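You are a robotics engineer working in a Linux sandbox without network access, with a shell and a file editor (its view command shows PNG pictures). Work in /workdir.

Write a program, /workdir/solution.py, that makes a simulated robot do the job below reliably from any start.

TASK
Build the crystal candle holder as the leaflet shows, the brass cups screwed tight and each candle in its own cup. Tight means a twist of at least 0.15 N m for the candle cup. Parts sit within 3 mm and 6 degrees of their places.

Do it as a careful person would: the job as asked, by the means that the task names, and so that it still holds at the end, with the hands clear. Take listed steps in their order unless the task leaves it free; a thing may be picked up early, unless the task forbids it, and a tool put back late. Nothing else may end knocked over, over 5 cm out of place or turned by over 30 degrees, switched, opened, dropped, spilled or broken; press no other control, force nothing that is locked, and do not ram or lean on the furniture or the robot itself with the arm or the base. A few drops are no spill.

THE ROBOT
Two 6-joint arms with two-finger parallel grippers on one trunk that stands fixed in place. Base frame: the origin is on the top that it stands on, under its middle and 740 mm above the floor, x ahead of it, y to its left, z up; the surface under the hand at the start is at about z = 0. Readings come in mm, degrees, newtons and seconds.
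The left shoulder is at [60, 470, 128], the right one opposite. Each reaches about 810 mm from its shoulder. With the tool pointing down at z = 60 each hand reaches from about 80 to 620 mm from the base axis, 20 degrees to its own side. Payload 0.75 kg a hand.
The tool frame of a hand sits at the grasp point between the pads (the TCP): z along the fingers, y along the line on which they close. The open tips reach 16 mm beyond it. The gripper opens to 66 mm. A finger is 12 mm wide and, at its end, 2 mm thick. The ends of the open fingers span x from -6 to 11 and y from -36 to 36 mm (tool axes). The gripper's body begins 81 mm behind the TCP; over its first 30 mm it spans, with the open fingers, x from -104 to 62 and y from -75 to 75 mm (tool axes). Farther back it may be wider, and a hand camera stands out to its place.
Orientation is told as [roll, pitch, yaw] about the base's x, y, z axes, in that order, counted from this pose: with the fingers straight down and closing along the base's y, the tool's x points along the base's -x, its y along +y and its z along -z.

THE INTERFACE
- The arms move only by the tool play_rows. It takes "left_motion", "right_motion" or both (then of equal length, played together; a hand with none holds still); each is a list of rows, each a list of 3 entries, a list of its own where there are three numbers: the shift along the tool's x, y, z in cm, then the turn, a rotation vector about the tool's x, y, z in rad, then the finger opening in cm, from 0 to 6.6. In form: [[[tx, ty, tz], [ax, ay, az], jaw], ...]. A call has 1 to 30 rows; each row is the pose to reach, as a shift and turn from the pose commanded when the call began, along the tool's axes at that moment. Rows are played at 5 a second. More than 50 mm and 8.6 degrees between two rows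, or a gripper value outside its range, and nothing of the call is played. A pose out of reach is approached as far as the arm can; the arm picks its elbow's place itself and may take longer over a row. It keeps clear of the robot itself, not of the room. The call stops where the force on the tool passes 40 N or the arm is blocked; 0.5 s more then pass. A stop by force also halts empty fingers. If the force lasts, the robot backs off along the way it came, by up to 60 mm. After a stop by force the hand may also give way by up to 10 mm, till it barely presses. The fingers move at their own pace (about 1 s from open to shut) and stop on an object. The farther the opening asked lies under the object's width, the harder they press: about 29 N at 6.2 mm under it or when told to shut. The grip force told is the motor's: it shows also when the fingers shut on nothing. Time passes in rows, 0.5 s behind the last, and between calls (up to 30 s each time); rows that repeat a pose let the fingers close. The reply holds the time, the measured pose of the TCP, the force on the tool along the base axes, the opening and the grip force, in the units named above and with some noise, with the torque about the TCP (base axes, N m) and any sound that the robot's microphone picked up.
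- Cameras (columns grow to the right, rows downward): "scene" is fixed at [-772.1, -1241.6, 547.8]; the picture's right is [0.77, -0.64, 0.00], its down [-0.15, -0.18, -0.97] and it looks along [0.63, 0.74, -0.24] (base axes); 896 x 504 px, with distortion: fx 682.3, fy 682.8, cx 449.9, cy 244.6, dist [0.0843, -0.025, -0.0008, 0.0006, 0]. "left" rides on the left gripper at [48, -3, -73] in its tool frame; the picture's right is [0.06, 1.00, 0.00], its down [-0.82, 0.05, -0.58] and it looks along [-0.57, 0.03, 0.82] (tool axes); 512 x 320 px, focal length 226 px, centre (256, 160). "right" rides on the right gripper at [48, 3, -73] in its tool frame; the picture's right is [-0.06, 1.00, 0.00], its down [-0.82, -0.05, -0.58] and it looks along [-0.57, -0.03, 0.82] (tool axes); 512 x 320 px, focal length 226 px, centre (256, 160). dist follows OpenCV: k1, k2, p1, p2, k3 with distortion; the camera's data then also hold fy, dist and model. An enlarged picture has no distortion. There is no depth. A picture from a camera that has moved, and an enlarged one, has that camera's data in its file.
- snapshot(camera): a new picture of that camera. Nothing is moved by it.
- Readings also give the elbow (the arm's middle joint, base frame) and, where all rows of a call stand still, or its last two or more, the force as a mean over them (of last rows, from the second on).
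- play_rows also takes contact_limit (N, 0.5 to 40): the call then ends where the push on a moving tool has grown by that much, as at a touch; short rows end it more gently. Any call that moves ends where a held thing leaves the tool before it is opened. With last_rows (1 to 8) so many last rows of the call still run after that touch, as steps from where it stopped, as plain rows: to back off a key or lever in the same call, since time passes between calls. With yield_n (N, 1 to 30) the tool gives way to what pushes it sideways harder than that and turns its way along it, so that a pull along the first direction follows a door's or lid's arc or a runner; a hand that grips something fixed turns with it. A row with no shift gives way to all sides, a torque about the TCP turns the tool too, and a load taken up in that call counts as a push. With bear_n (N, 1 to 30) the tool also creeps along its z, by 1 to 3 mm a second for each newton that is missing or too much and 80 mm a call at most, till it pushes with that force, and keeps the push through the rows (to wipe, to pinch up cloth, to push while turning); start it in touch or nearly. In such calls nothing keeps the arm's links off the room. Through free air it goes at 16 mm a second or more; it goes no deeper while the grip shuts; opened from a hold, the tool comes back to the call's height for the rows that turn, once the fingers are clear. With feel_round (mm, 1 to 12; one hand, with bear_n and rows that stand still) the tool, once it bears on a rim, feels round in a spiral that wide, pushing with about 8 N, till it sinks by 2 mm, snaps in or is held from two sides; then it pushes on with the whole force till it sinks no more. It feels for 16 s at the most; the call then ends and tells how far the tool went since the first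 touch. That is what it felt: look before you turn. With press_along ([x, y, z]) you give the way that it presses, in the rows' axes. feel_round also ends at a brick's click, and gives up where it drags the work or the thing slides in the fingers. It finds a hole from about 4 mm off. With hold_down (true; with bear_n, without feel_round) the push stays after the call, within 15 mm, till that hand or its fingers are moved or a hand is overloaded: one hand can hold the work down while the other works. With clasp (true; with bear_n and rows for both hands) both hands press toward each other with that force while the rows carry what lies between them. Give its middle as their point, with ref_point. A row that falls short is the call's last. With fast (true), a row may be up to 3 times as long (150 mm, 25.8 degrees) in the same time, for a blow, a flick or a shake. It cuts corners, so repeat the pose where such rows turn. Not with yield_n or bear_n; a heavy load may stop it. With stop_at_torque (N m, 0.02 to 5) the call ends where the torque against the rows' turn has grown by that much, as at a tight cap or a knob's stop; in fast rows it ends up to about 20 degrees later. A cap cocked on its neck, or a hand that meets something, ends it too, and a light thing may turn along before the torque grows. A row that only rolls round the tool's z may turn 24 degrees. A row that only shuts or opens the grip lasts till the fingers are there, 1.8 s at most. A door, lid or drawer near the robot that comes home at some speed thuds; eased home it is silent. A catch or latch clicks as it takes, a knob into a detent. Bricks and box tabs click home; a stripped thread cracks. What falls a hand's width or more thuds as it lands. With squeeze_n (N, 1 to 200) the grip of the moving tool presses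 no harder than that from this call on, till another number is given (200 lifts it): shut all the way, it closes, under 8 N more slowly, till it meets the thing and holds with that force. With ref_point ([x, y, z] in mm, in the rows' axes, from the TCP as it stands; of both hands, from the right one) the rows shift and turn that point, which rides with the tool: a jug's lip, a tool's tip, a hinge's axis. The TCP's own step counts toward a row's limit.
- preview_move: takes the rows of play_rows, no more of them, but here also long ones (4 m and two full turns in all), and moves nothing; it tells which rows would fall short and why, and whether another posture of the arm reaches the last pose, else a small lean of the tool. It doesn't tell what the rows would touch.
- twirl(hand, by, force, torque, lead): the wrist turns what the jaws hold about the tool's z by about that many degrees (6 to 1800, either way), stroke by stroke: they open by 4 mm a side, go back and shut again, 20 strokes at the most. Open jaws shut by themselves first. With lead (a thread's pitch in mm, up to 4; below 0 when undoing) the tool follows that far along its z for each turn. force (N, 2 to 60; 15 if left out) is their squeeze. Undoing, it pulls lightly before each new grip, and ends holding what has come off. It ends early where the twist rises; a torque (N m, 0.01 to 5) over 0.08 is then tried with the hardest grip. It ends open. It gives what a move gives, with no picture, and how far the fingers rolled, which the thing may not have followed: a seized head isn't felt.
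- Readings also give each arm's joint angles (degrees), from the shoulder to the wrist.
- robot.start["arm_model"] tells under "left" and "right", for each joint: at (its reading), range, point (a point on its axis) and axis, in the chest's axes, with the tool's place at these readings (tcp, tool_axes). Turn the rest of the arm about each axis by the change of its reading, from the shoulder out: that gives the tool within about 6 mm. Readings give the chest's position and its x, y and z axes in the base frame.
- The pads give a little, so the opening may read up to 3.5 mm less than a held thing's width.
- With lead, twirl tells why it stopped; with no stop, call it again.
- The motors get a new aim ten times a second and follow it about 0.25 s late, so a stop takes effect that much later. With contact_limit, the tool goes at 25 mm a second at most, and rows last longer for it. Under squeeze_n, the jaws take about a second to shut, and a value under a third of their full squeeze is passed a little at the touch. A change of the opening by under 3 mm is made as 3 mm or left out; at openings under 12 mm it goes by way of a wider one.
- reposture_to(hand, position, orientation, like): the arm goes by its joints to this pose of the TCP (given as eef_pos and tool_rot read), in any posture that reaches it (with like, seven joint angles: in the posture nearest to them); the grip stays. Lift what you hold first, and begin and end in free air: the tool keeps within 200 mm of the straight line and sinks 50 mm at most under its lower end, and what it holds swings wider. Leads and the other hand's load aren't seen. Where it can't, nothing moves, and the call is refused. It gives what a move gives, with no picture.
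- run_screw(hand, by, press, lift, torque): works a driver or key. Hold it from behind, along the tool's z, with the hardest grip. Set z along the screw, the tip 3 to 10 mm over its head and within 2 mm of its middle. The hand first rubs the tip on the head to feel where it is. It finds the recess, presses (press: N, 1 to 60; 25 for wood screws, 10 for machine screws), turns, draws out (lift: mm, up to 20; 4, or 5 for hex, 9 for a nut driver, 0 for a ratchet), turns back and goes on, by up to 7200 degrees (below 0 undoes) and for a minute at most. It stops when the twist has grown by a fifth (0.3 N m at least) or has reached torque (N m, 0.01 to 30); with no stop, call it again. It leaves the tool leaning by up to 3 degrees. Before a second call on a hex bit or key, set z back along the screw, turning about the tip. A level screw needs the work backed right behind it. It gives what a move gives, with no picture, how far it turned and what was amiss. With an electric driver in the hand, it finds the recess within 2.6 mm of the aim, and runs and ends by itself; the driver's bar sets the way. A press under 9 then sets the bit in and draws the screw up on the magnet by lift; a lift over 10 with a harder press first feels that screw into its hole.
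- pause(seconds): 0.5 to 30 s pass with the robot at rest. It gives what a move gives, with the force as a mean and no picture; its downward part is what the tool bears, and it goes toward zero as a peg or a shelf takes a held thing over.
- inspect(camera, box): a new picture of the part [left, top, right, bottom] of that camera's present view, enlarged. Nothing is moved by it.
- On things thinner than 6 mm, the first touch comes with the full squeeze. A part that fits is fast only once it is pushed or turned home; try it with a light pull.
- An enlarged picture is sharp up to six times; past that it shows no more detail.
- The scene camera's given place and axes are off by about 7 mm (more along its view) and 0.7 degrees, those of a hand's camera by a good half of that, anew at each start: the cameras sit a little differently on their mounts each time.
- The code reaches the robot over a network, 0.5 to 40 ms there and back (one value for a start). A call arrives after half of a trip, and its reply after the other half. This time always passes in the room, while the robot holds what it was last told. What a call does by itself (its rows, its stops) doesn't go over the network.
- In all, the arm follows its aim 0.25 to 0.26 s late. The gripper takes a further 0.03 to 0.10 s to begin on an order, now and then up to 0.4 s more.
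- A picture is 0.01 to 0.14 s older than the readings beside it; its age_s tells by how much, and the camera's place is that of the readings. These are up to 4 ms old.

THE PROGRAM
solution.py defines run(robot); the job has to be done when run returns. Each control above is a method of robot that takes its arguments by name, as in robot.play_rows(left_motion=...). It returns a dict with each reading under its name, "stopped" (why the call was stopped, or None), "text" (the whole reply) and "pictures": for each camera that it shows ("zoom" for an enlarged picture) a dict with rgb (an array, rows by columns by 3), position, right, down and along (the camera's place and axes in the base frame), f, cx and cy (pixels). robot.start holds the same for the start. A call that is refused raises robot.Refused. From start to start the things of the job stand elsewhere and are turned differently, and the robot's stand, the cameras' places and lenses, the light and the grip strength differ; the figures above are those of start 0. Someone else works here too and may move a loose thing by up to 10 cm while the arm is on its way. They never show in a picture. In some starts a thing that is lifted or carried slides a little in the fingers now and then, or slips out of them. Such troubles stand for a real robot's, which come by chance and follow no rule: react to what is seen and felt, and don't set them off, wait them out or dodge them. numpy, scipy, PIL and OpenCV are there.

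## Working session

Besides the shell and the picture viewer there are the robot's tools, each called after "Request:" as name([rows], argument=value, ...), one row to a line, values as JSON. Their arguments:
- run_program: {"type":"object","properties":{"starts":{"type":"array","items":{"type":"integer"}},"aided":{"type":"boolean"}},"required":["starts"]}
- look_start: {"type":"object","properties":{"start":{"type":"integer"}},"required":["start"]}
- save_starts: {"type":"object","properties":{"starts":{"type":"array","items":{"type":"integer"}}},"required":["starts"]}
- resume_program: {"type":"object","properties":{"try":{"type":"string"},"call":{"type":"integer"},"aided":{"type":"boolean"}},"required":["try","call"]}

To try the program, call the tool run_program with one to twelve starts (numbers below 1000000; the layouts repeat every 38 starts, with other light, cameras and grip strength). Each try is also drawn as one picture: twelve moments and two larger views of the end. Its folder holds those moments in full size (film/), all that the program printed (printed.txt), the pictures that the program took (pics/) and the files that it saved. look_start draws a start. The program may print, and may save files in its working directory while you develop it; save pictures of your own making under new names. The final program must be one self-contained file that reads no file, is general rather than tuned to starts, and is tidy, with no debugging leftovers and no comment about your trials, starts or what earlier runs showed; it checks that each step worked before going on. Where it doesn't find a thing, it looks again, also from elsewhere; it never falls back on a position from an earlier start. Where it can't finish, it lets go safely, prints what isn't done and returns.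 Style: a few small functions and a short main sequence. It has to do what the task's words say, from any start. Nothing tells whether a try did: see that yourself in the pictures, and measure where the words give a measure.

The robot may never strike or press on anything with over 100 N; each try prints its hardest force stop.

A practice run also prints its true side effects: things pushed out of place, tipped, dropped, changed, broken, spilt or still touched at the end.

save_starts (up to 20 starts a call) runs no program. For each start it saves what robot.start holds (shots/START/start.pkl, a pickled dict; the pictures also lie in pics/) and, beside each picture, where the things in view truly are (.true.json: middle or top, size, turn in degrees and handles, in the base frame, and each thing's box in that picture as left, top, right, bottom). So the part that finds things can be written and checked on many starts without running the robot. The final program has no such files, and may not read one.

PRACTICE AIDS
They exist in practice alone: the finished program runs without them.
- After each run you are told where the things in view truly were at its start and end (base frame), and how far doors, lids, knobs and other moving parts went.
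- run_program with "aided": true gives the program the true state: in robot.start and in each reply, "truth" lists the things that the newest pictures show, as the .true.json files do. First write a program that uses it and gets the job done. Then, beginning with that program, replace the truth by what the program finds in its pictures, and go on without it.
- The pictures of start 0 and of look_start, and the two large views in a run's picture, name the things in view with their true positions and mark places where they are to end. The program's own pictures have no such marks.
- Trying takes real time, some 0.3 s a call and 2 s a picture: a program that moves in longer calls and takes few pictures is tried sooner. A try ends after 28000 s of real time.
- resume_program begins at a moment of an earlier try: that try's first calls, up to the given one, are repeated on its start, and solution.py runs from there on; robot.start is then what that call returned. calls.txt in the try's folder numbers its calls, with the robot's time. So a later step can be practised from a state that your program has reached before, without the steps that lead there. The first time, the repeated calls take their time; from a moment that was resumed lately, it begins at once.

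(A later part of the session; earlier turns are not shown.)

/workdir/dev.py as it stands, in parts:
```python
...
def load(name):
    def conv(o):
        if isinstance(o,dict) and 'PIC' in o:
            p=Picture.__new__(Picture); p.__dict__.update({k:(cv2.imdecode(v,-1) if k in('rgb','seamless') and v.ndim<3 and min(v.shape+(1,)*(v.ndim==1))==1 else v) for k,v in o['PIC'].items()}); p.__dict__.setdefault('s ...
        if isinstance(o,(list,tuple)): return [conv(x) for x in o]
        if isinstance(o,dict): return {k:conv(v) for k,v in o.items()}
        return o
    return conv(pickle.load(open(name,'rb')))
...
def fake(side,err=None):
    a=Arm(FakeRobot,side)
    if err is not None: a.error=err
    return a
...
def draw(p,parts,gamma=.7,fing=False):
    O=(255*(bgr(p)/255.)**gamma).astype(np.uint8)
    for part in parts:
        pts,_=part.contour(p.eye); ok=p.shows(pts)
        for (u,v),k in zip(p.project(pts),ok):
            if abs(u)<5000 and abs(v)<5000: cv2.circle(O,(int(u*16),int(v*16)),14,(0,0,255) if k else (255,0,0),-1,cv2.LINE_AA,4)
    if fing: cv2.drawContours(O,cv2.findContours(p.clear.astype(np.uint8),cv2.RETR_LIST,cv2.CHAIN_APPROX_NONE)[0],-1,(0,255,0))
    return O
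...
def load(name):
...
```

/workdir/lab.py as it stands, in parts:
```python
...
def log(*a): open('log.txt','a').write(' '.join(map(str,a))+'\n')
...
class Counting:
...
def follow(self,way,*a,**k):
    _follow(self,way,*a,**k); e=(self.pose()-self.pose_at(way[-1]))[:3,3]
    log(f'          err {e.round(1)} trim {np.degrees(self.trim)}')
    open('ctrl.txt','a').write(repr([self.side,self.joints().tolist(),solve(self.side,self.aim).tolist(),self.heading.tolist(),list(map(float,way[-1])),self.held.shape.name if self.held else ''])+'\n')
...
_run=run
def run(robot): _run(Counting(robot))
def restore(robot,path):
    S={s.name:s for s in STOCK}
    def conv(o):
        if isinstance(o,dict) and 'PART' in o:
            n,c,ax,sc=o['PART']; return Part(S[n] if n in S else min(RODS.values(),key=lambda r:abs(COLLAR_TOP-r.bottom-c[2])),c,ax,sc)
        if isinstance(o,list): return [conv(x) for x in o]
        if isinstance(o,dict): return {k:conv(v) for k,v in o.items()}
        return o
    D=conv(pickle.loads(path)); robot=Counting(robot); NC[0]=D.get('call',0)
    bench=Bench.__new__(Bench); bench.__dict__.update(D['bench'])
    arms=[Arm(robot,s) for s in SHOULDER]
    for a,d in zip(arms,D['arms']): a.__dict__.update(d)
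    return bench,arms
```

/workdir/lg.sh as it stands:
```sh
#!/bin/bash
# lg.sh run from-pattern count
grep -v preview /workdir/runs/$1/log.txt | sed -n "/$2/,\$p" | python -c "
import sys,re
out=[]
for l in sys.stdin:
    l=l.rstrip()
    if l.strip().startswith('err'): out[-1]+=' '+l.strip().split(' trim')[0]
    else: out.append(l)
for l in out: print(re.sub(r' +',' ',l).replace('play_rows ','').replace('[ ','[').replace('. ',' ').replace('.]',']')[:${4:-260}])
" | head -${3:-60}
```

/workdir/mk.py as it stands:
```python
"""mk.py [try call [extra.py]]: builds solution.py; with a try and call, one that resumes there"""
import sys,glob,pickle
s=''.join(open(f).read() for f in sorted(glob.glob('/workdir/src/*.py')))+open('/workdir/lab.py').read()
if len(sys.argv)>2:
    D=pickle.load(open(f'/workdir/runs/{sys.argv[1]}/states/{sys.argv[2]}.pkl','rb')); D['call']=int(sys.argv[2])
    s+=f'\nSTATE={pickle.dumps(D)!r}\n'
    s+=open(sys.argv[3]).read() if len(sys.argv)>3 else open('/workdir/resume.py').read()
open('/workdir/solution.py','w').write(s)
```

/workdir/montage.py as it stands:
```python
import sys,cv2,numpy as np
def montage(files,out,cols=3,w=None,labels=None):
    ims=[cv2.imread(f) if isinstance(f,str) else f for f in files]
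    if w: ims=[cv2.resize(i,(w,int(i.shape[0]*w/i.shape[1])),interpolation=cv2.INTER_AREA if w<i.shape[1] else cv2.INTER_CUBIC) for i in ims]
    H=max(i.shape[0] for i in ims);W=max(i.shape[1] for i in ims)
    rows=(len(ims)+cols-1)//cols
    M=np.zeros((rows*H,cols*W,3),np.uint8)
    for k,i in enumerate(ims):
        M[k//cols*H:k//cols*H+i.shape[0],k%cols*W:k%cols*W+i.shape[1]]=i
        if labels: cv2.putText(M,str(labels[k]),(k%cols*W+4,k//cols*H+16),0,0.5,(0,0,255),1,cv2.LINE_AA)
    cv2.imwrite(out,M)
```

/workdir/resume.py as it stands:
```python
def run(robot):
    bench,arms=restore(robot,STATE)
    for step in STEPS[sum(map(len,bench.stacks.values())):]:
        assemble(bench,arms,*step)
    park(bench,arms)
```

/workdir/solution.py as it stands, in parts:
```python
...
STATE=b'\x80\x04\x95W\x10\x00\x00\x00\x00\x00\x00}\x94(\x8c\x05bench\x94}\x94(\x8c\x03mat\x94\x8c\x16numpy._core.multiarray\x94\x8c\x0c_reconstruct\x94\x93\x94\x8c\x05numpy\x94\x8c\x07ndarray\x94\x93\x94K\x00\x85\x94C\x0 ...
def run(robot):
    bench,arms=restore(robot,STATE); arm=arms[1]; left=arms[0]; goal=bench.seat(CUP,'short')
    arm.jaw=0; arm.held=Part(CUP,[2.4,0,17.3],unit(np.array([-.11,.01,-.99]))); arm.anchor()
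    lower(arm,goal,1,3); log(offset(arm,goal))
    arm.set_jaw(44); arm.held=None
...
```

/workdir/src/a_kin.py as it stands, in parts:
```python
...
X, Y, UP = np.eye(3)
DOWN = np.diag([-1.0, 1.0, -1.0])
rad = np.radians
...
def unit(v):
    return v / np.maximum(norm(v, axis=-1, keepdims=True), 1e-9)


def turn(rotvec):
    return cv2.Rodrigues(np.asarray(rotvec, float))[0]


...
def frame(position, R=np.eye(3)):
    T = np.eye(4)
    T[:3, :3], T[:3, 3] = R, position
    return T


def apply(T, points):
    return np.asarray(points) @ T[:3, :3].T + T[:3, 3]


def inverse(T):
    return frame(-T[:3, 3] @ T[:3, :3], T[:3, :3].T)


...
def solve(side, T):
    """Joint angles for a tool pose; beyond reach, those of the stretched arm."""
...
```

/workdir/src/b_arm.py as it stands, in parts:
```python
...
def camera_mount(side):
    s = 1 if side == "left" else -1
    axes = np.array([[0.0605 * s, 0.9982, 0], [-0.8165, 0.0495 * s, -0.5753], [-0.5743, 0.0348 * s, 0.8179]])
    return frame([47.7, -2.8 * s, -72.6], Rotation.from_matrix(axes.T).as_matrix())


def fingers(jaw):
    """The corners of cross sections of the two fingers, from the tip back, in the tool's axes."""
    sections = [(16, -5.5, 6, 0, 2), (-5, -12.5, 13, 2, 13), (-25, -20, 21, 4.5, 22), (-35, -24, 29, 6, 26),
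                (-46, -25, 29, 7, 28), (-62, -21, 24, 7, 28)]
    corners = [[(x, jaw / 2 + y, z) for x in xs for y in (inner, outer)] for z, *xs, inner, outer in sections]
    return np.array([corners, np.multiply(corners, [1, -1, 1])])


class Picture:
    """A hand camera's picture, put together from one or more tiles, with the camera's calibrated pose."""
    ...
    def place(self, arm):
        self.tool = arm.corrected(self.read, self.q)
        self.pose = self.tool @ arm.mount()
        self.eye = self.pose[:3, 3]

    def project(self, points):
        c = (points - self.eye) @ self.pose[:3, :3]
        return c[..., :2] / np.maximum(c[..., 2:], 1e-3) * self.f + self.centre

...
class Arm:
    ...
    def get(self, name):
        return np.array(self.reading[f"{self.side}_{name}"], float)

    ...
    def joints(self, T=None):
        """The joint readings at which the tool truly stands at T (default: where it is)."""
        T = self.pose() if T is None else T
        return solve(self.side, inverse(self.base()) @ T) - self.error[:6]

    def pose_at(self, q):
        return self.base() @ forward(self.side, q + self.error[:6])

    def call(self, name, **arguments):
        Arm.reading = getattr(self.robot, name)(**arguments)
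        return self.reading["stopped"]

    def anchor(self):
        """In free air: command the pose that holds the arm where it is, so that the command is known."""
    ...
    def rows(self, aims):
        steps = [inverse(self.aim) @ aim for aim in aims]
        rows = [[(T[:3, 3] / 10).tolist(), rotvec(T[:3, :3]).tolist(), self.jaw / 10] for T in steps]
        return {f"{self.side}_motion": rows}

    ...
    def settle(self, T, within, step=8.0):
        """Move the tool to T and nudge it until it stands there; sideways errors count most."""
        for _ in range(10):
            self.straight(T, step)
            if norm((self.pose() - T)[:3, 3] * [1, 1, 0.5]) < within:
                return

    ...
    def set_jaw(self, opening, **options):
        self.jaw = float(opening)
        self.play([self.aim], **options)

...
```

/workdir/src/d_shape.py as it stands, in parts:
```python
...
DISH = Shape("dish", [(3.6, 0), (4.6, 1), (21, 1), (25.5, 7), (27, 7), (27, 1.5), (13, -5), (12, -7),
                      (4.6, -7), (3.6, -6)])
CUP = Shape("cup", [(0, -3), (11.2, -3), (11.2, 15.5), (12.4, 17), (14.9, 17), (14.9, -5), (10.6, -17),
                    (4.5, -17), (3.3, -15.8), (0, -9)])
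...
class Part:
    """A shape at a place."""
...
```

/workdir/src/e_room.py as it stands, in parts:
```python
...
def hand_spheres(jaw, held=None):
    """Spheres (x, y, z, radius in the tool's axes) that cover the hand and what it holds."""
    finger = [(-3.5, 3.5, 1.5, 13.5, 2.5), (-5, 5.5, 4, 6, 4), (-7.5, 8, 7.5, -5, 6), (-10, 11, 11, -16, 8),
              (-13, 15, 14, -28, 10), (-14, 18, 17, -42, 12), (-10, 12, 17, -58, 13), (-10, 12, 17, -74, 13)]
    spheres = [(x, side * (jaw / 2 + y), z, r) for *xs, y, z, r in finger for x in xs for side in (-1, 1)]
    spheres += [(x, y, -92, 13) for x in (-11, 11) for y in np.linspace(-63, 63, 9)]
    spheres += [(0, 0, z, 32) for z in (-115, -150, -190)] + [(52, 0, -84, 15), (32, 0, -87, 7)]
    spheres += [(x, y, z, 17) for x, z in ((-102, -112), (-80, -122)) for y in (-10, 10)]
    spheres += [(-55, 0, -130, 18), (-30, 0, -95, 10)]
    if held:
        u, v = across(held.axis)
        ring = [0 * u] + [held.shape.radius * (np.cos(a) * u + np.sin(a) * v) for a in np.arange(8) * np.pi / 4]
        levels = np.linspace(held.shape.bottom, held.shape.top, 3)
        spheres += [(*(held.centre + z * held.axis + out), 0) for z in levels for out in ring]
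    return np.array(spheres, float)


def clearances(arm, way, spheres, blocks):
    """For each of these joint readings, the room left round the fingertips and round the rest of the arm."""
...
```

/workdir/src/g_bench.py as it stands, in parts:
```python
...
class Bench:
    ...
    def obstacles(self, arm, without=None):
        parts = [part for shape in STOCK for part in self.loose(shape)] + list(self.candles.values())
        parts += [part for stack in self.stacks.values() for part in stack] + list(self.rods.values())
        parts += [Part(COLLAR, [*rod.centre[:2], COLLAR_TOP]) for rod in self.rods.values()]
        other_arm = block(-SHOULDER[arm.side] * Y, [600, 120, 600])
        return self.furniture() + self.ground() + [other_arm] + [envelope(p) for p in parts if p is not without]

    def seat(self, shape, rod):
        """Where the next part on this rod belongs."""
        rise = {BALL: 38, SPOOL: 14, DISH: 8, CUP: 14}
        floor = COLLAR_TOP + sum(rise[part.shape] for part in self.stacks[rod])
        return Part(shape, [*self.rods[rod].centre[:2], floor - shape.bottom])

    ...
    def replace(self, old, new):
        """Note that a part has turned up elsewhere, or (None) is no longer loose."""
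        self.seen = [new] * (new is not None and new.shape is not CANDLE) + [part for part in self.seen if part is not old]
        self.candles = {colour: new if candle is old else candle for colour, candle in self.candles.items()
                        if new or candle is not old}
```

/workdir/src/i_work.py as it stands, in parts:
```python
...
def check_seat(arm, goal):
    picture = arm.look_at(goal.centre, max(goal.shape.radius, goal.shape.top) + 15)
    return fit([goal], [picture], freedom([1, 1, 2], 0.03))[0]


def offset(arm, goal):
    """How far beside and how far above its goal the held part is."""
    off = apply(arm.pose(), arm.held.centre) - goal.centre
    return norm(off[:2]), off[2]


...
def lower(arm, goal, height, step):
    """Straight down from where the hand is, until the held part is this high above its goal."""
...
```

Request:
resume_program(try="019_start38", call=740)

```text
start 38: the program crashed; ended at 765 s after 42 calls; force stops 0; side effects: none; picture: runs/021_start38/film.png
truly, at the start (base frame, mm): crystal ball middle [378.0, 244.0, 28.0], turned 121.0 degrees; spool spacer middle [167.0, 204.0, 12.0], turned -165.0 degrees; crystal ball middle [91.0, 61.0, 19.0], turned -144.0 degrees; drip dish middle [273.0, -185.0, 16.0], turned -32.0 degrees; green candle middle [220.0, -57.0, 59.0], turned -90.0 degrees; crystal ball middle [236.0, 424.0, 19.0], turned -102.0 degrees; spool spacer middle [207.0, 141.0, 16.0], turned -25.0 degrees; crystal ball middle [109.0, 229.0, 19.0], turned 178.0 degrees; spool spacer middle [363.0, 337.0, 16.0], turned 49.0 degrees; drip dish middle [256.0, -278.0, 16.0], turned 173.0 degrees; cream candle middle [220.0, -102.0, 59.0], turned -90.0 degrees; crystal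 ball middle [433.0, 376.0, 19.0], turned -125.0 degrees; drip dish middle [359.0, -174.0, 16.0], turned -83.0 degrees; pink candle middle [220.0, -12.0, 59.0], turned -90.0 degrees; candle cup middle [104.0, -140.0, 17.0], turned -51.0 degrees; candle cup middle [343.0, -320.0, 15.0], turned 178.0 degrees
truly, at the end (base frame, mm): crystal ball middle [351.0, 25.0, 62.0], turned 91.0 degrees; spool spacer middle [350.0, 24.0, 88.0], turned -15.0 degrees; crystal ball middle [351.0, -75.0, 62.0], turned 54.0 degrees; drip dish middle [350.0, 25.0, 192.0], turned -31.0 degrees; green candle middle [220.0, -57.0, 59.0], turned -90.0 degrees; crystal ball middle [350.0, 125.0, 114.0], turned -177.0 degrees; spool spacer middle [350.0, 24.0, 140.0], turned -28.0 degrees; crystal ball middle [351.0, 25.0, 114.0], turned 163.0 degrees; spool spacer middle [351.0, 125.0, 88.0], turned 33.0 degrees; crystal ball middle [350.0, 25.0, 166.0], turned -145.0 degrees; drip dish middle [350.0, -74.0, 88.0], turned 173.0 degrees; cream candle middle [220.0, -102.0, 59.0], turned -90.0 degrees; crystal ball middle [349.0, 125.0, 62.0], turned 159.0 degrees; drip dish middle [349.0, 125.0, 140.0], turned -85.0 degrees; pink candle middle [220.0, -12.0, 59.0], turned -90.0 degrees; candle cup middle [350.0, -75.0, 109.0], turned 102.0 degrees
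Traceback (most recent call last):
  File "solution.py", line 1486, in run
    centre(q6,h); p=left.look_at(np.array([355,-50,205.]),110); P.append((p,arm.pose(),arm.width()))
    ~~~~~~^^^^^^
  File "solution.py", line 1470, in centre
    q=arm.joints(frame(goal.centre+UP*h,DOWN)); q[5]=rad(q6); arm.follow([q]); arm.settle(arm.pose_at(q),1.5,4)
                                                              ~~~~~~~~~~^^^^^
  File "solution.py", line 1443, in follow
    _follow(self,way,*a,**k); e=(self.pose()-self.pose_at(way[-1]))[:3,3]
    ~~~~~~~^^^^^^^^^^^^^^^^^
  File "solution.py", line 307, in follow
    self.play(aims, **options)
    ~~~~~~~~~^^^^^^^^^^^^^^^^^
  File "solution.py", line 288, in play
    raise Trouble(f"the {self.side} arm was stopped: {stopped or 'out of reach'}")
<run_path>.Trouble: the right arm was stopped: stopped in row 5 (right hand): the arm was blocked (hand on the other arm); the commanded pose is now the measured one
```

```bash
cd /workdir && ls runs/021_start38/pics; tail -22 runs/021_start38/log.txt | cut -c1-200; python - <<'E'
import cv2,glob,numpy as np
fs=sorted(glob.glob('runs/021_start38/pics/*zoom*.png'))[:4]
I=[cv2.resize(cv2.imread(f),(800,500)) for f in fs]
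cv2.imwrite('v/m.png',np.vstack([np.hstack(I[:2]),np.hstack(I[2:4])]))
E
```

```text
813_zoom.json
813_zoom.png
814_zoom.json
814_zoom.png
827_zoom.json
827_zoom.png
828_zoom.json
828_zoom.png
          err [ 13.9 -10.    1.3] trim [ 0.6  -0.3  -0.66  0.6  -0.2   0.6 ]
    #744 t748 r play_rows  r6 p[367.8 -86.1 135.8] q[  52.   28.   68.   -3.   86. -130.] F[ -3.9 -22.9 -10.2] M[ 1.77 -1.3   1.98] w44.0 
          err [ 12.7 -11.8   0.3] trim [ 0.6  -0.23 -0.65  0.6  -0.43  0.6 ]
    #745 t749 r play_rows  r6 p[368.6 -84.3 135.7] q[  52.   28.   68.   -2.   85. -130.] F[  0.9 -16.8  -6.8] M[ 1.84 -0.9   2.14] w43.7 
          err [ 13.5 -10.    0.2] trim [ 0.6  -0.18 -0.62  0.6  -0.35  0.6 ]
    #746 t751 r play_rows  r6 p[368.4 -85.8 135. ] q[  52.   28.   68.   -3.   85. -130.] F[ -3.5 -22.6  -8.9] M[ 1.85 -1.07  2.  ] w43.7 
          err [ 13.3 -11.5  -0.5] trim [ 0.6  -0.18 -0.61  0.6  -0.46  0.6 ]
    #747 t753 r play_rows  r6 p[369.  -84.2 134.8] q[  52.   28.   68.   -3.   85. -130.] F[  2.1 -16.2  -5.8] M[ 1.81 -0.75  2.18] w43.7 
          err [13.9 -9.9 -0.7] trim [ 0.6  -0.16 -0.64  0.6  -0.24  0.6 ]
    #748 t754 r play_rows  r6 p[368.8 -85.1 134.5] q[  52.   28.   68.   -3.   85. -130.] F[  2.9 -15.4  -6.8] M[ 1.79 -0.93  2.15] w43.7 
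          err [ 13.6 -10.8  -1. ] trim [ 0.6  -0.18 -0.66  0.6  -0.2   0.6 ]
    #749 t756 r play_rows  r6 p[368.3 -86.4 134.6] q[  52.   28.   68.   -3.   86. -130.] F[ -1.7 -19.3 -10.6] M[ 1.63 -1.1   2.  ] w43.8 
          err [ 13.1 -12.1  -0.9] trim [ 0.6  -0.19 -0.68  0.6  -0.38  0.6 ]
    #750 t758 r play_rows  r6 p[368.8 -85.1 134.9] q[  52.   28.   68.   -3.   85. -130.] F[ -1.8 -20.  -10. ] M[ 1.83 -1.18  2.07] w43.7 
          err [ 13.6 -10.8  -0.6] trim [ 0.6  -0.2  -0.65  0.6  -0.38  0.6 ]
    #751 t760 r play_rows  r6 p[369.4 -85.  134.8] q[  53.   28.   68.   -3.   85. -130.] F[  2.6 -16.6  -8.3] M[ 1.82 -1.08  2.09] w43.7 
          err [ 14.2 -10.7  -0.7] trim [ 0.6  -0.18 -0.7   0.6  -0.22  0.6 ]
    #752 t761 r play_rows  r6 p[368.4 -86.4 135. ] q[  52.   28.   68.   -3.   86. -130.] F[ -1.8 -19.  -10.9] M[ 1.53 -1.2   1.8 ] w43.7 
          err [ 13.2 -12.1  -0.5] trim [ 0.6  -0.19 -0.67  0.6  -0.44  0.6 ]
    #755 t763 r play_rows  r12 p[ 386.1 -103.6  135.3] q[  50.   28.   68.   -3.   86. -112.] F[1.7 0.1 0.2] M[-0.04  0.02 -0.03] w43.7 ['stops so far: 1', 'stopped in row 5 (right hand): the arm was 
    #756 t764 r pause {'seconds': 0.5} r0 p[ 386.  -103.5  135.2] q[  50.   28.   68.   -3.   86. -112.] F[ 0.5  0.2 -0.4] M[-0.06 -0.04  0.  ] w43.7 ['stops so far: 1']
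    #757 t765 r reposture_to  r0 p[ 385.9 -103.4  135.3] q[  50.   28.   68.   -3.   86. -112.] F[ 0.2 -0.5  0. ] M[-0.02 -0.01  0.05] w43.7 ['stops so far: 1']
```

View /workdir/v/m.png

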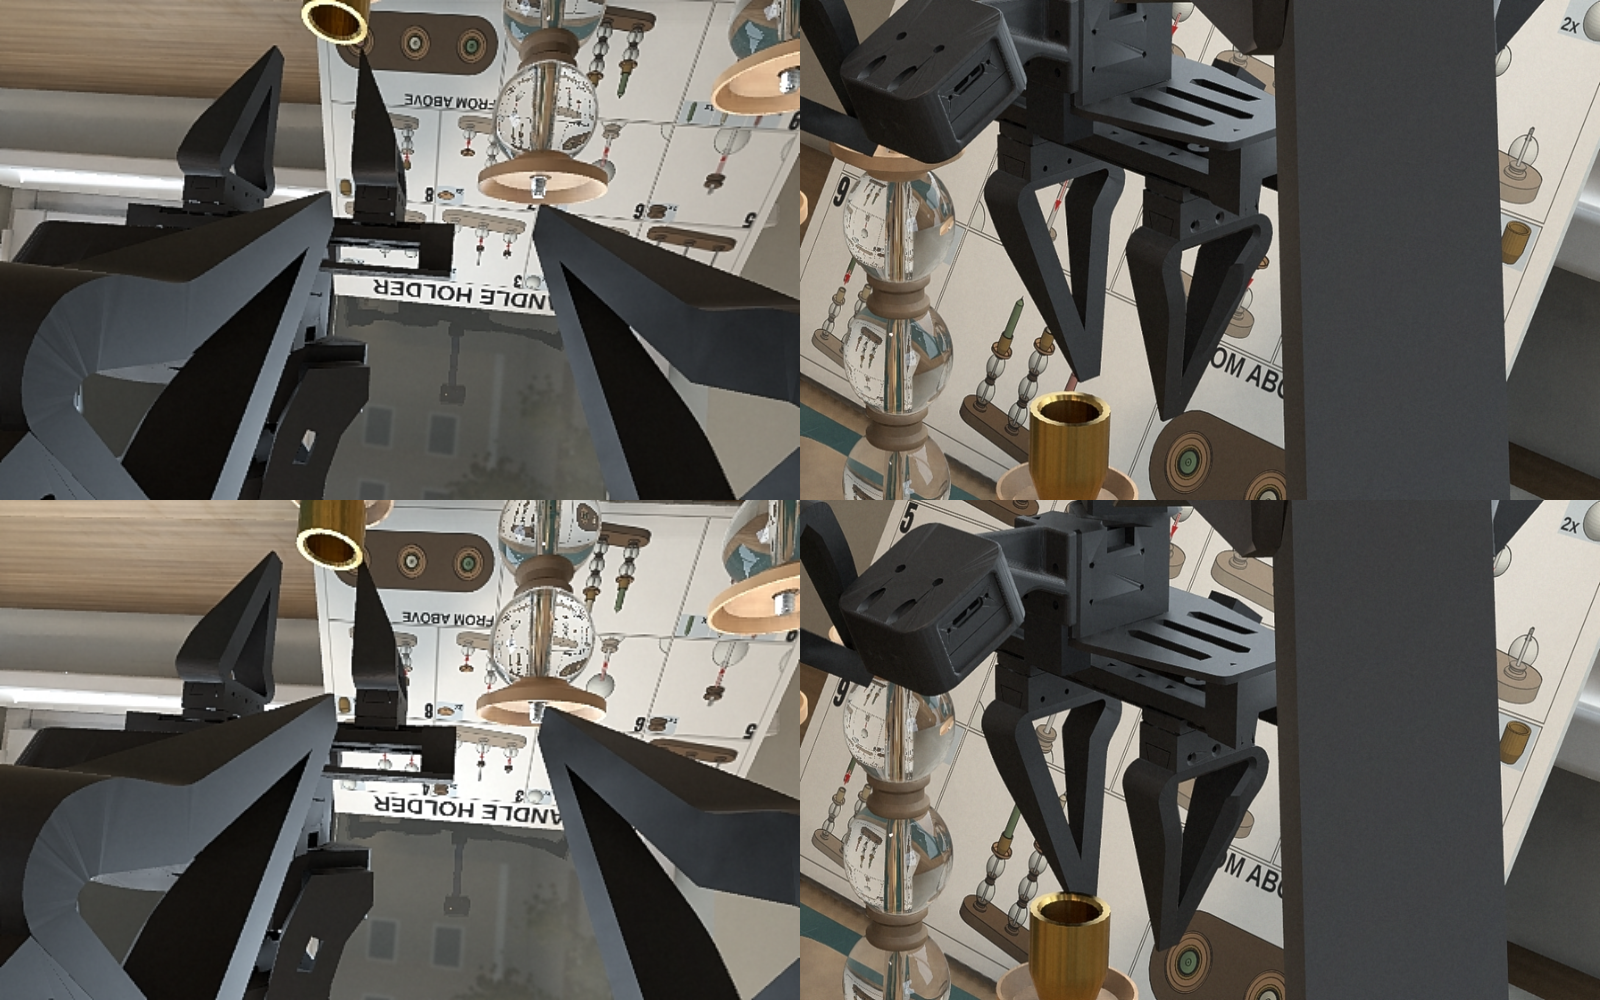

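```bash
cd /workdir && grep -n ' l ' runs/021_start38/log.txt | tail -1 | cut -c1-200; grep '#74[01] ' runs/021_start38/log.txt | cut -c1-150;  grep '#73[6-9] ' runs/021_start38/log.txt | cut -c1-150; cat runs/021_start38/pics/827_zoom.json | head -c 600; cat > t6.py <<'E'
from dev import *
S=pickle.load(open('runs/019_start38/states/715.pkl','rb'))
L,R=[fake(a['side'],a['error']) for a in S['arms']]
J=json.load(open('runs/021_start38/pics/827_zoom.json')); 
rgb=cv2.imread('runs/021_start38/pics/827_zoom.png')[...,::-1]
p=Picture.__new__(Picture); p.rgb=rgb; p.f=J['f']; p.centre=np.array([J['cx'],J['cy']])-.5; p.side='left'; p.jaw=66; p.seamless=np.ones(rgb.shape[:2],np.uint8)
axes=Rotation.from_matrix(np.c_[J['right'],J['down'],J['along']]).as_matrix()
p.read=frame(J['position'],axes)@inverse(camera_mount('left')); p.q=solve('left',p.read); p.place(L); print(p.eye)
T=R.pose_at(rad([52.4,28,68,-3,86,-130])); T[:3,3]=[368.4,-86.4,135]; print(T)
O=cv2.resize(draw(p,[Part(DISH,[355.2,25.7,191.5]),Part(CUP,[355.2,-74.3,109])]),None,fx=2,fy=2)
def pt(P,c):
    u,v=p.project(apply(T,np.array(P,float)))*2; cv2.circle(O,(int(u),int(v)),3,c,-1)
for x in(-24,0,24):
    for y in(-75,-62):
        for z in(-81,-105): pt([x,y,z],(0,255,0) if y==-75 else (0,255,255))
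for c in fingers(43.7).reshape(-1,3): pt(c,(255,0,255))
cv2.imwrite('v/m.png',O[::-1,::-1])
E
python t6.py
```

```text
43:    #728 t724 l play_rows  r20 p[324.1  14.8 259.4] q[-77.  19.  74.  53.  76. -89.] F[ 7.  20.8 26.7] M[-0.94  0.78 -0.03] w54.5 
    #736 t738 r play_rows  r6 p[369.3 -86.3 146.3] q[  53.   28.   66.   -3.   87. -130.] F[  1.2 -14.6 -16.4] M[ 1.42 -1.69  1.86] w43.7 
    #737 t740 r play_rows  r6 p[369.8 -86.  146.6] q[  53.   28.   66.   -3.   87. -130.] F[ -1.  -18.  -14.9] M[ 1.37 -1.56  1.93] w43.7 
    #738 t742 r play_rows  r6 p[370.5 -85.2 146.4] q[  53.   28.   66.   -3.   87. -130.] F[  4.  -12.3 -11.4] M[ 1.46 -1.52  1.93] w43.7 
    #739 t743 r play_rows  r6 p[369.1 -87.  146.1] q[  52.   28.   66.   -3.   87. -130.] F[ -2.3 -18.8 -14.3] M[ 1.34 -1.61  1.82] w43.7 
{"position": [193.7, 0.3, 236.2], "right": [0.0224, 0.9962, -0.0845], "down": [0.0851, 0.0824, 0.9929], "along": [0.9961, -0.0294, -0.0829], "f": 243.2, "cx": 275.8, "cy": 172.4, "age_s": 0.028}[187.41  -4.54 236.4 ]
[[  1.    -0.04   0.02 368.4 ]
 [ -0.04  -1.    -0.03 -86.4 ]
 [  0.02   0.03  -1.   135.  ]
 [  0.     0.     0.     1.  ]]
```

View /workdir/v/m.png

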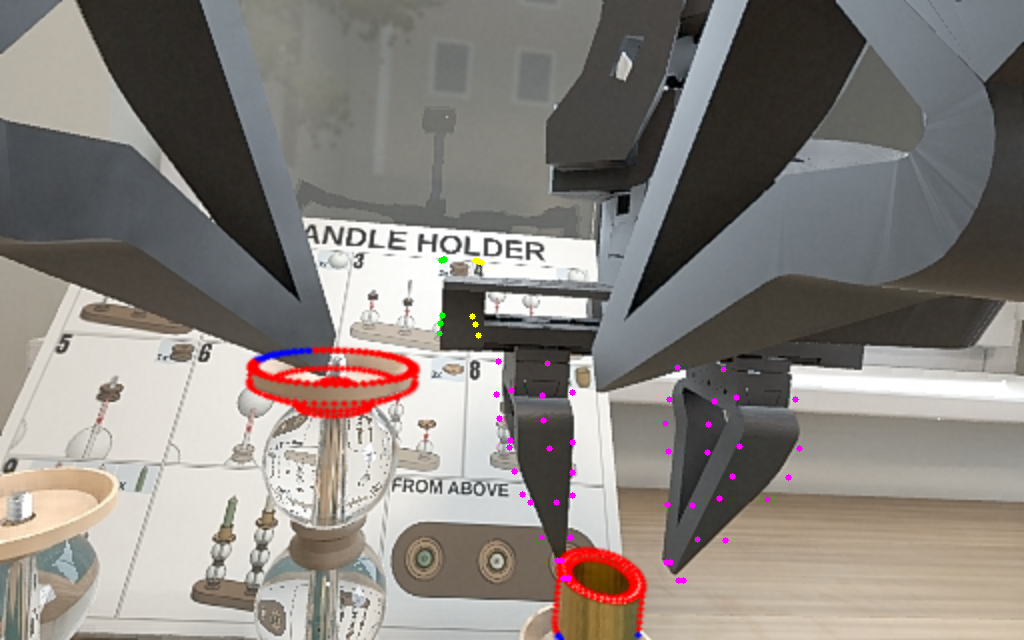

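```bash
cd /workdir && python - <<'E'
s=open('src/e_room.py').read()
s=s.replace("spheres += [(x, y, -92, 13) for x in (-11, 11) for y in np.linspace(-63, 63, 9)]","spheres += [(x, y, -85, 13) for x in (-11, 11) for y in np.linspace(-63, 63, 9)]\n    spheres += [(x, side * y, -101, 12) for x, y in ((30, 45), (50, 25)) for side in (-1, 1)]")
s=s.replace("[(x, y, z, 17) for x, z in ((-102, -112), (-80, -122)) for y in (-10, 10)]","[(x, y, z, 18) for x, z in ((-100, -108), (-80, -120)) for y in (-10, 10)]")
open('src/e_room.py','w').write(s)
E
cat > x.py <<'E'
def run(robot):
    bench,arms=restore(robot,STATE); arm=arms[1]; left=arms[0]; goal=bench.seat(CUP,'short')
    arm.jaw=0; arm.held=Part(CUP,[2.4,0,17.3],unit(np.array([-.11,.01,-.99]))); arm.anchor()
    lower(arm,goal,1,3); log(offset(arm,goal))
    arm.set_jaw(42); arm.held=None
    def Q(q6,h):
        q=arm.joints(frame(goal.centre+UP*h,DOWN)); q[5]=rad(q6); return q
    A=np.arange(-165,166,15)
    log(dict(zip(A.tolist(),clearances(arm,[Q(a,22) for a in A],hand_spheres(42),bench.obstacles(arm))[1].round(1).tolist())))
    def raw(aims,**o):
        st=arm.call('play_rows',**arm.rows(aims),**o); arm.aim=aims[-1]
        if st: arm.anchor()
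        return st
    def turn_by(deg,rowdeg,**o):
        n=int(abs(deg)/rowdeg+.99); A=arm.aim
        return raw([A@frame([0,0,rad(deg)*(i+1)/n/6.28],turn(rad(deg)*(i+1)/n*UP)) for i in range(n)],**o)
    def centre(q6,h=22):
        q=Q(q6,h); arm.follow([q]); arm.settle(arm.pose_at(q),1,4)
    centre(-104,45); centre(90,45); centre(90)
    for k in range(14):
        arm.set_jaw(0,squeeze_n=8)
        turn_by(-1,2) if k==0 else 0
        a=np.degrees(arm.joints()[5]); turn_by(45-a if 0 else 0.1,24) if 0 else 0
        break
    arm.set_jaw(42); centre(90,45); centre(-90,45); centre(-90)
    for k in range(16):
        arm.set_jaw(0,squeeze_n=8); turn_by(105,24); log('   squeeze',arm.get('finger_force'))
        arm.set_jaw(42); turn_by(-105,24); arm.settle(arm.pose_at(Q(-90,22)),1,4)
        if k%2: check_seat(arm,goal)
    for sq in (5,8,12,16,20,200):
        arm.set_jaw(0,squeeze_n=sq); log('   squeeze',sq,arm.get('finger_force'))
        for d in (2,2,2,4,10,30): turn_by(d,4)
        arm.set_jaw(42); turn_by(-50,24); arm.settle(arm.pose_at(Q(-90,22)),1,4); check_seat(arm,goal)
E
cat > t7.py <<'E'
from dev import *
exec(open('lab.py').read().split('def restore')[1].join(['def restore','']).replace('Counting(robot)','robot').replace("NC[0]=D.get('call',0)",''))
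B,arms=restore(FakeRobot,open('runs/019_start38/states/715.pkl','rb').read()); arm=arms[1]; goal=B.seat(CUP,'short')
for h in (19,22,25):
    def Q(q6):
        q=arm.joints(frame(goal.centre+UP*h,DOWN)); q[5]=rad(q6); return q
    A=np.arange(-165,166,15)
    print(dict(zip(A.tolist(),clearances(arm,[Q(a) for a in A],hand_spheres(42),B.obstacles(arm))[1].round().astype(int).tolist())))
E
python t7.py
```

```text
{-165: 12, -150: 3, -135: 2, -120: 1, -105: 6, -90: 18, -75: 23, -60: 16, -45: 13, -30: 13, -15: 17, 0: 26, 15: 12, 30: 3, 45: 2, 60: 1, 75: 6, 90: 18, 105: 21, 120: 13, 135: 9, 150: 10, 165: 17}
{-165: 13, -150: 5, -135: 4, -120: 4, -105: 8, -90: 19, -75: 25, -60: 19, -45: 16, -30: 16, -15: 20, 0: 27, 15: 13, 30: 5, 45: 4, 60: 4, 75: 8, 90: 19, 105: 23, 120: 15, 135: 10, 150: 11, 165: 19}
{-165: 15, -150: 7, -135: 7, -120: 6, -105: 10, -90: 21, -75: 28, -60: 22, -45: 19, -30: 19, -15: 23, 0: 28, 15: 15, 30: 7, 45: 7, 60: 6, 75: 10, 90: 21, 105: 25, 120: 16, 135: 12, 150: 13, 165: 20}
```

```bash
cd /workdir && python - <<'E'
s=open('x.py').read()
a=s.index("    centre(-104,45)"); b=s.index("    for k in range(16)")
s=s[:a]+"    centre(-104,30); centre(-90)\n"+s[b:]
s=s.replace("    log(dict(zip","    #log(dict(zip")
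open('x.py','w').write(s)
E
python mk.py 019_start38 715 x.py
```

```text
(no output)
```

Request:
resume_program(try="019_start38", call=740)

```text
start 38: the program ran to its end; ended at 907 s after 192 calls; force stops 0; side effects: none; picture: runs/022_start38/film.png
truly, at the start (base frame, mm): crystal ball middle [378.0, 244.0, 28.0], turned 121.0 degrees; spool spacer middle [167.0, 204.0, 12.0], turned -165.0 degrees; crystal ball middle [91.0, 61.0, 19.0], turned -144.0 degrees; drip dish middle [273.0, -185.0, 16.0], turned -32.0 degrees; green candle middle [220.0, -57.0, 59.0], turned -90.0 degrees; crystal ball middle [236.0, 424.0, 19.0], turned -102.0 degrees; spool spacer middle [207.0, 141.0, 16.0], turned -25.0 degrees; crystal ball middle [109.0, 229.0, 19.0], turned 178.0 degrees; spool spacer middle [363.0, 337.0, 16.0], turned 49.0 degrees; drip dish middle [256.0, -278.0, 16.0], turned 173.0 degrees; cream candle middle [220.0, -102.0, 59.0], turned -90.0 degrees; crystal ball middle [433.0, 376.0, 19.0], turned -125.0 degrees; drip dish middle [359.0, -174.0, 16.0], turned -83.0 degrees; pink candle middle [220.0, -12.0, 59.0], turned -90.0 degrees; candle cup middle [104.0, -140.0, 17.0], turned -51.0 degrees; candle cup middle [343.0, -320.0, 15.0], turned 178.0 degrees
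truly, at the end (base frame, mm): crystal ball middle [351.0, 26.0, 62.0], turned 91.0 degrees; spool spacer middle [350.0, 25.0, 88.0], turned -16.0 degrees; crystal ball middle [351.0, -74.0, 62.0], turned 54.0 degrees; drip dish middle [350.0, 26.0, 192.0], turned -31.0 degrees; green candle middle [220.0, -57.0, 59.0], turned -90.0 degrees; crystal ball middle [350.0, 126.0, 114.0], turned -177.0 degrees; spool spacer middle [350.0, 25.0, 140.0], turned -28.0 degrees; crystal ball middle [351.0, 26.0, 114.0], turned 163.0 degrees; spool spacer middle [351.0, 126.0, 88.0], turned 33.0 degrees; crystal ball middle [351.0, 25.0, 166.0], turned -145.0 degrees; drip dish middle [351.0, -74.0, 88.0], turned 173.0 degrees; cream candle middle [220.0, -102.0, 59.0], turned -90.0 degrees; crystal ball middle [350.0, 126.0, 62.0], turned 159.0 degrees; drip dish middle [350.0, 126.0, 140.0], turned -86.0 degrees; pink candle middle [220.0, -12.0, 59.0], turned -90.0 degrees; candle cup middle [350.0, -74.0, 106.0], turned 70.0 degrees
```

```bash
cd /workdir && ./lg.sh 022_start38 '#' 400 300 | grep -v ' err ' | sed -E 's/ t[0-9]+ r / /; s/q\[[-0-9]+ [-0-9]+ [-0-9]+ [-0-9]+ [-0-9]+ /q6[/' | awk '!/ w4[12]/' | cut -c1-170 | head -130
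```

```text
 #716 pause {'seconds': 0.5} r0 p[354.2 -74.5 128.7] q6[-104] F[1.2 3.1 0 ] M[-0.03 0.07 0.06] w28.8
 #717 reposture_to r0 p[354.3 -74.4 128.7] q6[-104] F[0.1 1 -0.8] M[0.05 0.05 -0.01] w28.8
(np.float64(0.1792626853423502), np.float64(4.0631630175953575))
 #727 {'squeeze_n': 8} r1 p[355 -74.5 127.6] q6[-90] F[1.1 2.4 3.9] M[-0.07 -0.01 -0.02] w29.4
 #728 r5 p[354.8 -74.5 127.3] q6[14] F[0.9 0.2 1.4] M[0.02 -0.06 0.06] w29.4
 squeeze 6.0
 #734 {'squeeze_n': 8} r1 p[355.3 -74.5 127.6] q6[-91] F[1.5 3 1.7] M[-0.15 0.05 -0.01] w29.5
 #735 r5 p[354.7 -74.4 127.6] q6[14] F[2 1.8 0.1] M[-0.12 -0.01 0.07] w28.8
 squeeze 6.6
 seat cup [354.7 -74.5 108.3] ax [0.01 -0.01 1 ] s 0.49 off [-0.42 -0.16 2.85]
 #740 {'squeeze_n': 8} r1 p[355.3 -74.7 127.8] q6[-90] F[1.5 3.5 -0.2] M[-0.01 0.07 0.06] w29.8
 #741 r5 p[354.6 -74.7 127.5] q6[14] F[0.7 1 0.1] M[-0.01 0.02 0.06] w29.8
 squeeze 6.0
 #745 {'squeeze_n': 8} r1 p[354.7 -74.1 128 ] q6[-90] F[-1.1 -0.4 2.9] M[-0.07 0.16 0.01] w28.8
 #746 r5 p[355 -74.3 127.8] q6[14] F[-1.9 -2.3 0.4] M[-0.03 -0.08 0.07] w29.0
 squeeze 5.8
 seat cup [354.9 -73.9 107.7] ax [0.01 -0.01 1 ] s 0.51 off [-0.25 0.4 2.2 ]
 #752 {'squeeze_n': 8} r1 p[355.1 -74.6 125.8] q6[-90] F[1.9 3.5 -1 ] M[0.02 -0.06 0.04] w29.7
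 #753 r5 p[353.5 -75.3 125.7] q6[14] F[0 -0.4 -0.4] M[-0.01 -0.01 0.03] w29.3
 squeeze 7.1
 #759 {'squeeze_n': 8} r1 p[356 -75.2 126.3] q6[-90] F[0.6 0.6 0.2] M[0.07 0 0 ] w29.5
 #760 r5 p[353.9 -75.1 126 ] q6[14] F[-0.3 0.7 -0.9] M[0 0 0.07] w29.4
 squeeze 7.1
 seat cup [354.6 -74.3 107 ] ax [0.01 -0 1 ] s 0.48 off [-0.58 0.01 1.48]
 #769 {'squeeze_n': 8} r1 p[355.4 -74.8 126.6] q6[-90] F[-3.1 -4.1 0.5] M[0.03 -0.07 0 ] w29.3
 #770 r5 p[354.1 -74.8 126.9] q6[14] F[-6 -6.2 -0.7] M[0.01 0.03 0.05] w28.8
 squeeze 7.1
 #778 {'squeeze_n': 8} r1 p[355.5 -74.8 127.6] q6[-90] F[2.1 2 0.7] M[0.07 -0.03 0.06] w29.7
 #779 r5 p[354.2 -74.6 127.5] q6[14] F[2.3 2.6 0.5] M[-0.02 0.11 0.02] w29.7
 squeeze 8.1
 seat cup [354.9 -74.4 106.7] ax [0.01 -0.01 1 ] s 0.51 off [-0.28 -0.06 1.15]
 #787 {'squeeze_n': 8} r1 p[354.7 -73.9 125.3] q6[-90] F[0.1 0 0.5] M[0.13 -0.04 0 ] w28.8
 #788 r5 p[355.2 -74 125.1] q6[14] F[2.4 2 0.6] M[0.01 0.05 0.03] w28.8
 squeeze 5.5
 #797 {'squeeze_n': 8} r1 p[355.5 -74.9 128.1] q6[-90] F[4 5 -0.7] M[-0.02 0.06 -0.05] w29.7
 #798 r5 p[354.1 -75.1 128 ] q6[15] F[1.9 4.7 0.9] M[-0.08 0.07 0.04] w29.7
 squeeze 6.7
 seat cup [354.8 -74.2 105.7] ax [0.01 -0.01 1 ] s 0.49 off [-0.39 0.14 0.21]
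 #803 {'squeeze_n': 8} r1 p[355.5 -74.5 129.1] q6[-90] F[-2.1 -2 0.6] M[-0.07 -0.04 -0.01] w29.0
 #804 r5 p[354.8 -74.4 128.9] q6[14] F[-0.6 -2.3 -0.6] M[0 0.02 0.11] w29.8
 squeeze 7.0
 #809 {'squeeze_n': 8} r1 p[355.4 -74.7 128.3] q6[-90] F[-2.3 -2.3 3.4] M[-0.03 0.08 -0.01] w28.8
 #810 r5 p[357.1 -72.8 127.5] q6[14] F[-0.4 -0.2 1.9] M[-0.02 0.08 0.06] w29.3
 squeeze 8.9
 seat cup [354.6 -74.5 105.6] ax [0.01 -0.01 1 ] s 0.49 off [-0.54 -0.19 0.1 ]
 #817 {'squeeze_n': 8} r1 p[354.9 -74.6 126.5] q6[-90] F[3 5 0.3] M[-0.09 0 -0.02] w29.7
 #818 r5 p[352.5 -75.7 126.7] q6[14] F[1.6 1.6 0.2] M[-0.06 0.11 0 ] w29.1
 squeeze 4.8
 #823 {'squeeze_n': 8} r1 p[355.9 -75.2 127.8] q6[-90] F[0.4 0.1 0.9] M[-0.05 0.08 0.04] w29.7
 #824 r5 p[355.8 -73.8 127.8] q6[15] F[-1.2 -0.5 0.4] M[0.03 -0.04 0.05] w29.3
 squeeze 6.0
 seat cup [354.8 -74.3 106 ] ax [0.01 -0.01 1 ] s 0.50 off [-0.37 0.01 0.54]
 #830 {'squeeze_n': 8} r1 p[355.1 -74.5 128.2] q6[-90] F[-3.2 -3.9 -0.6] M[0.04 -0.03 -0.04] w29.7
 #831 r5 p[356 -73.7 128.4] q6[14] F[-3.1 -3.2 1.1] M[0 0.02 0.06] w29.5
 squeeze 7.1
 #836 {'squeeze_n': 8} r1 p[355.3 -74.6 127.9] q6[-90] F[0.7 2.2 2.1] M[-0.06 -0.02 -0.01] w29.5
 #837 r5 p[355.2 -74.2 127.4] q6[14] F[1.6 3.1 1.9] M[0.02 -0.01 0.05] w29.5
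 squeeze 8.2
 seat cup [354.9 -74.1 105.5] ax [0.02 -0 1 ] s 0.47 off [-0.31 0.24 0.05]
 #842 {'squeeze_n': 5} r1 p[355.8 -75.1 126 ] q6[-90] F[-0.1 -0.6 0.5] M[0.04 -0.07 0.05] w29.5
 squeeze 5 6.2
 #843 r1 p[355.9 -75.3 126.1] q6[-89] F[0.3 -0.1 -0.7] M[0.09 -0.05 0.12] w29.5
 #844 r1 p[356.3 -75.6 126.1] q6[-87] F[2.7 0.7 0.7] M[0.05 -0.08 0.13] w29.7
 #845 r1 p[356.5 -75.8 125.9] q6[-85] F[2.7 2.3 0.1] M[0 -0.04 0.14] w29.7
 #846 r1 p[357.2 -77.1 125.9] q6[-81] F[0.9 -2.9 -0.2] M[0.03 -0.07 0.11] w29.4
 #847 r3 p[357.8 -79.2 125.8] q6[-70] F[-1.7 -4.1 -1.8] M[0.03 -0.08 0.06] w28.8
 #848 r8 p[354.9 -76.8 126.1] q6[-40] F[-0.5 -1.5 -0.1] M[-0.08 0.08 0.05] w29.0
 seat cup [354.9 -74.1 105.6] ax [0.01 -0 1 ] s 0.47 off [-0.22 0.18 0.06]
 #853 {'squeeze_n': 8} r1 p[354.7 -74 126.7] q6[-90] F[-1.4 -1.9 -0.3] M[0.06 0.02 0 ] w29.5
 squeeze 8 5.8
 #854 r1 p[354.8 -74 126.8] q6[-89] F[-1.4 -1.9 0.3] M[0.06 0.01 0.12] w29.7
 #855 r1 p[355 -74.2 126.9] q6[-87] F[-0.3 1.3 -0.3] M[-0.06 0.05 0.13] w29.7
 #856 r1 p[354.7 -74 127 ] q6[-85] F[-1.1 -2.2 -0.9] M[0 -0.07 0.12] w29.8
 #857 r1 p[355.3 -74.6 127.1] q6[-80] F[-0.1 -0.5 0.8] M[0.03 -0.02 0.11] w29.7
 #858 r3 p[355.3 -74.8 127.2] q6[-71] F[-0.8 -0.1 -0.2] M[0.02 0 0.08] w29.1
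 #859 r8 p[354.7 -77.6 126.9] q6[-41] F[-1.6 -1.9 1.4] M[-0.13 0.04 0 ] w29.0
 seat cup [354.5 -74 105.7] ax [0.01 -0 1 ] s 0.47 off [-0.69 0.36 0.19]
 #864 {'squeeze_n': 12} r1 p[354.9 -74 128.2] q6[-90] F[-1.5 -4.6 0.1] M[0.12 -0.03 0.05] w29.4
 squeeze 12 10.9
 #865 r1 p[354.7 -73.8 128.2] q6[-89] F[-3 -4 -0.6] M[0.03 -0.03 0.16] w29.5
 #866 r1 p[354.3 -73.6 128.2] q6[-86] F[-1.4 -4.2 0.7] M[0 -0.01 0.17] w29.5
 #867 r1 p[354.5 -73.8 128.2] q6[-85] F[-0.6 -3.2 0 ] M[0.03 -0.01 0.14] w29.5
 #868 r1 p[354 -73.2 128.3] q6[-80] F[-1 -1 -0.1] M[0 0.05 0.16] w29.5
 #869 r3 p[354.1 -72.8 128.4] q6[-70] F[-2.1 -1.6 -0.3] M[0.06 -0.03 0.06] w28.8
 #870 r8 p[354.9 -77.1 128 ] q6[-40] F[-1.1 -4.4 2.1] M[-0.16 0.11 0.03] w28.7
 seat cup [354.9 -73.9 105.5] ax [0.01 -0.01 1 ] s 0.48 off [-0.3 0.43 0.04]
 #875 {'squeeze_n': 16} r1 p[355 -74.1 128.1] q6[-90] F[1 1 2.5] M[-0.07 0.12 -0.09] w29.3
 squeeze 16 16.1
 #876 r1 p[355.1 -74.2 128.1] q6[-89] F[0.7 1 2 ] M[-0.03 0.07 0.19] w29.3
 #877 r1 p[354.8 -74 128.1] q6[-87] F[2.1 0.6 2.6] M[-0.08 0 0.22] w29.4
 #878 r1 p[355 -74 128] q6[-85] F[1.4 1.2 1.5] M[0 0.02 0.19] w29.4
 #879 r1 p[355.1 -74.2 128 ] q6[-81] F[0.4 -0.3 1.7] M[0.03 0.02 0.15] w29.5
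 #880 r3 p[354.9 -74 127.9] q6[-70] F[0.5 0.4 2.5] M[0.04 -0.01 0.06] w28.7
 #881 r8 p[355.1 -79.6 128 ] q6[-41] F[-2.8 -6.1 3.8] M[-0.03 -0.01 0.26] w28.6
 seat cup [354.8 -74 105.7] ax [0.01 -0.01 1 ] s 0.46 off [-0.35 0.32 0.19]
 #886 {'squeeze_n': 20} r1 p[355.6 -74.4 127.6] q6[-90] F[1.3 0.9 0.3] M[-0.06 0.07 0.02] w29.0
 squeeze 20 17.2
 #887 r1 p[355.8 -74.5 127.6] q6[-89] F[1.4 0 0.6] M[0.09 0.01 0.25] w29.1
 #888 r1 p[356.2 -74.8 127.4] q6[-87] F[1 -0.3 0.5] M[0.12 -0.03 0.21] w29.3
 #889 r1 p[356.6 -75.2 127.4] q6[-85] F[-0.3 -3 0.6] M[0.05 -0.12 0.21] w29.3
 #890 r1 p[357 -76.4 127.4] q6[-81] F[1.4 -0.4 4.6] M[-0.03 0.01 0.11] w29.0
 #891 r3 p[357.8 -78.8 127.3] q6[-71] F[0.2 -4.8 -0.5] M[0.08 -0.05 0.18] w28.4
 #892 r8 p[355.5 -84.7 126.9] q6[-41] F[-7 -13.3 3.8] M[0.07 -0.02 0.21] w25.3
 seat cup [354.9 -73.5 105.7] ax [0.02 -0.01 1 ] s 0.47 off [-0.28 0.81 0.2 ]
 #897 {'squeeze_n': 200} r1 p[354.8 -73.7 127.9] q6[-90] F[-2.9 -3.3 0.5] M[0.19 -0.09 0.03] w28.8
 squeeze 200 26.8
 #898 r1 p[355 -73.9 127.9] q6[-89] F[-0.9 -2.9 0.3] M[0.1 -0.02 0.35] w29.0
 #899 r1 p[355.2 -74 127.9] q6[-87] F[-1.1 -1.5 -1 ] M[0.07 -0.04 0.33] w29.1
 #900 r1 p[355.6 -74.1 127.9] q6[-85] F[-1.5 -2.6 -0.9] M[0.03 -0.02 0.3 ] w29.3
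 #901 r1 p[355.7 -74.3 128 ] q6[-81] F[-1.6 -2.4 -0.1] M[0.08 -0.01 0.23] w29.3
 #902 r3 p[355.4 -74.8 128.1] q6[-70] F[-1.5 -2.8 -0.2] M[0.02 -0.05 0.1 ] w28.6
 #903 r8 p[355.1 -79.7 127.7] q6[-41] F[-1.9 -5.3 7 ] M[-0.14 0.11 0.4 ] w27.9
 seat cup [355 -73.6 105.9] ax [0.01 -0.01 1 ] s 0.47 off [-0.11 0.72 0.38]
```

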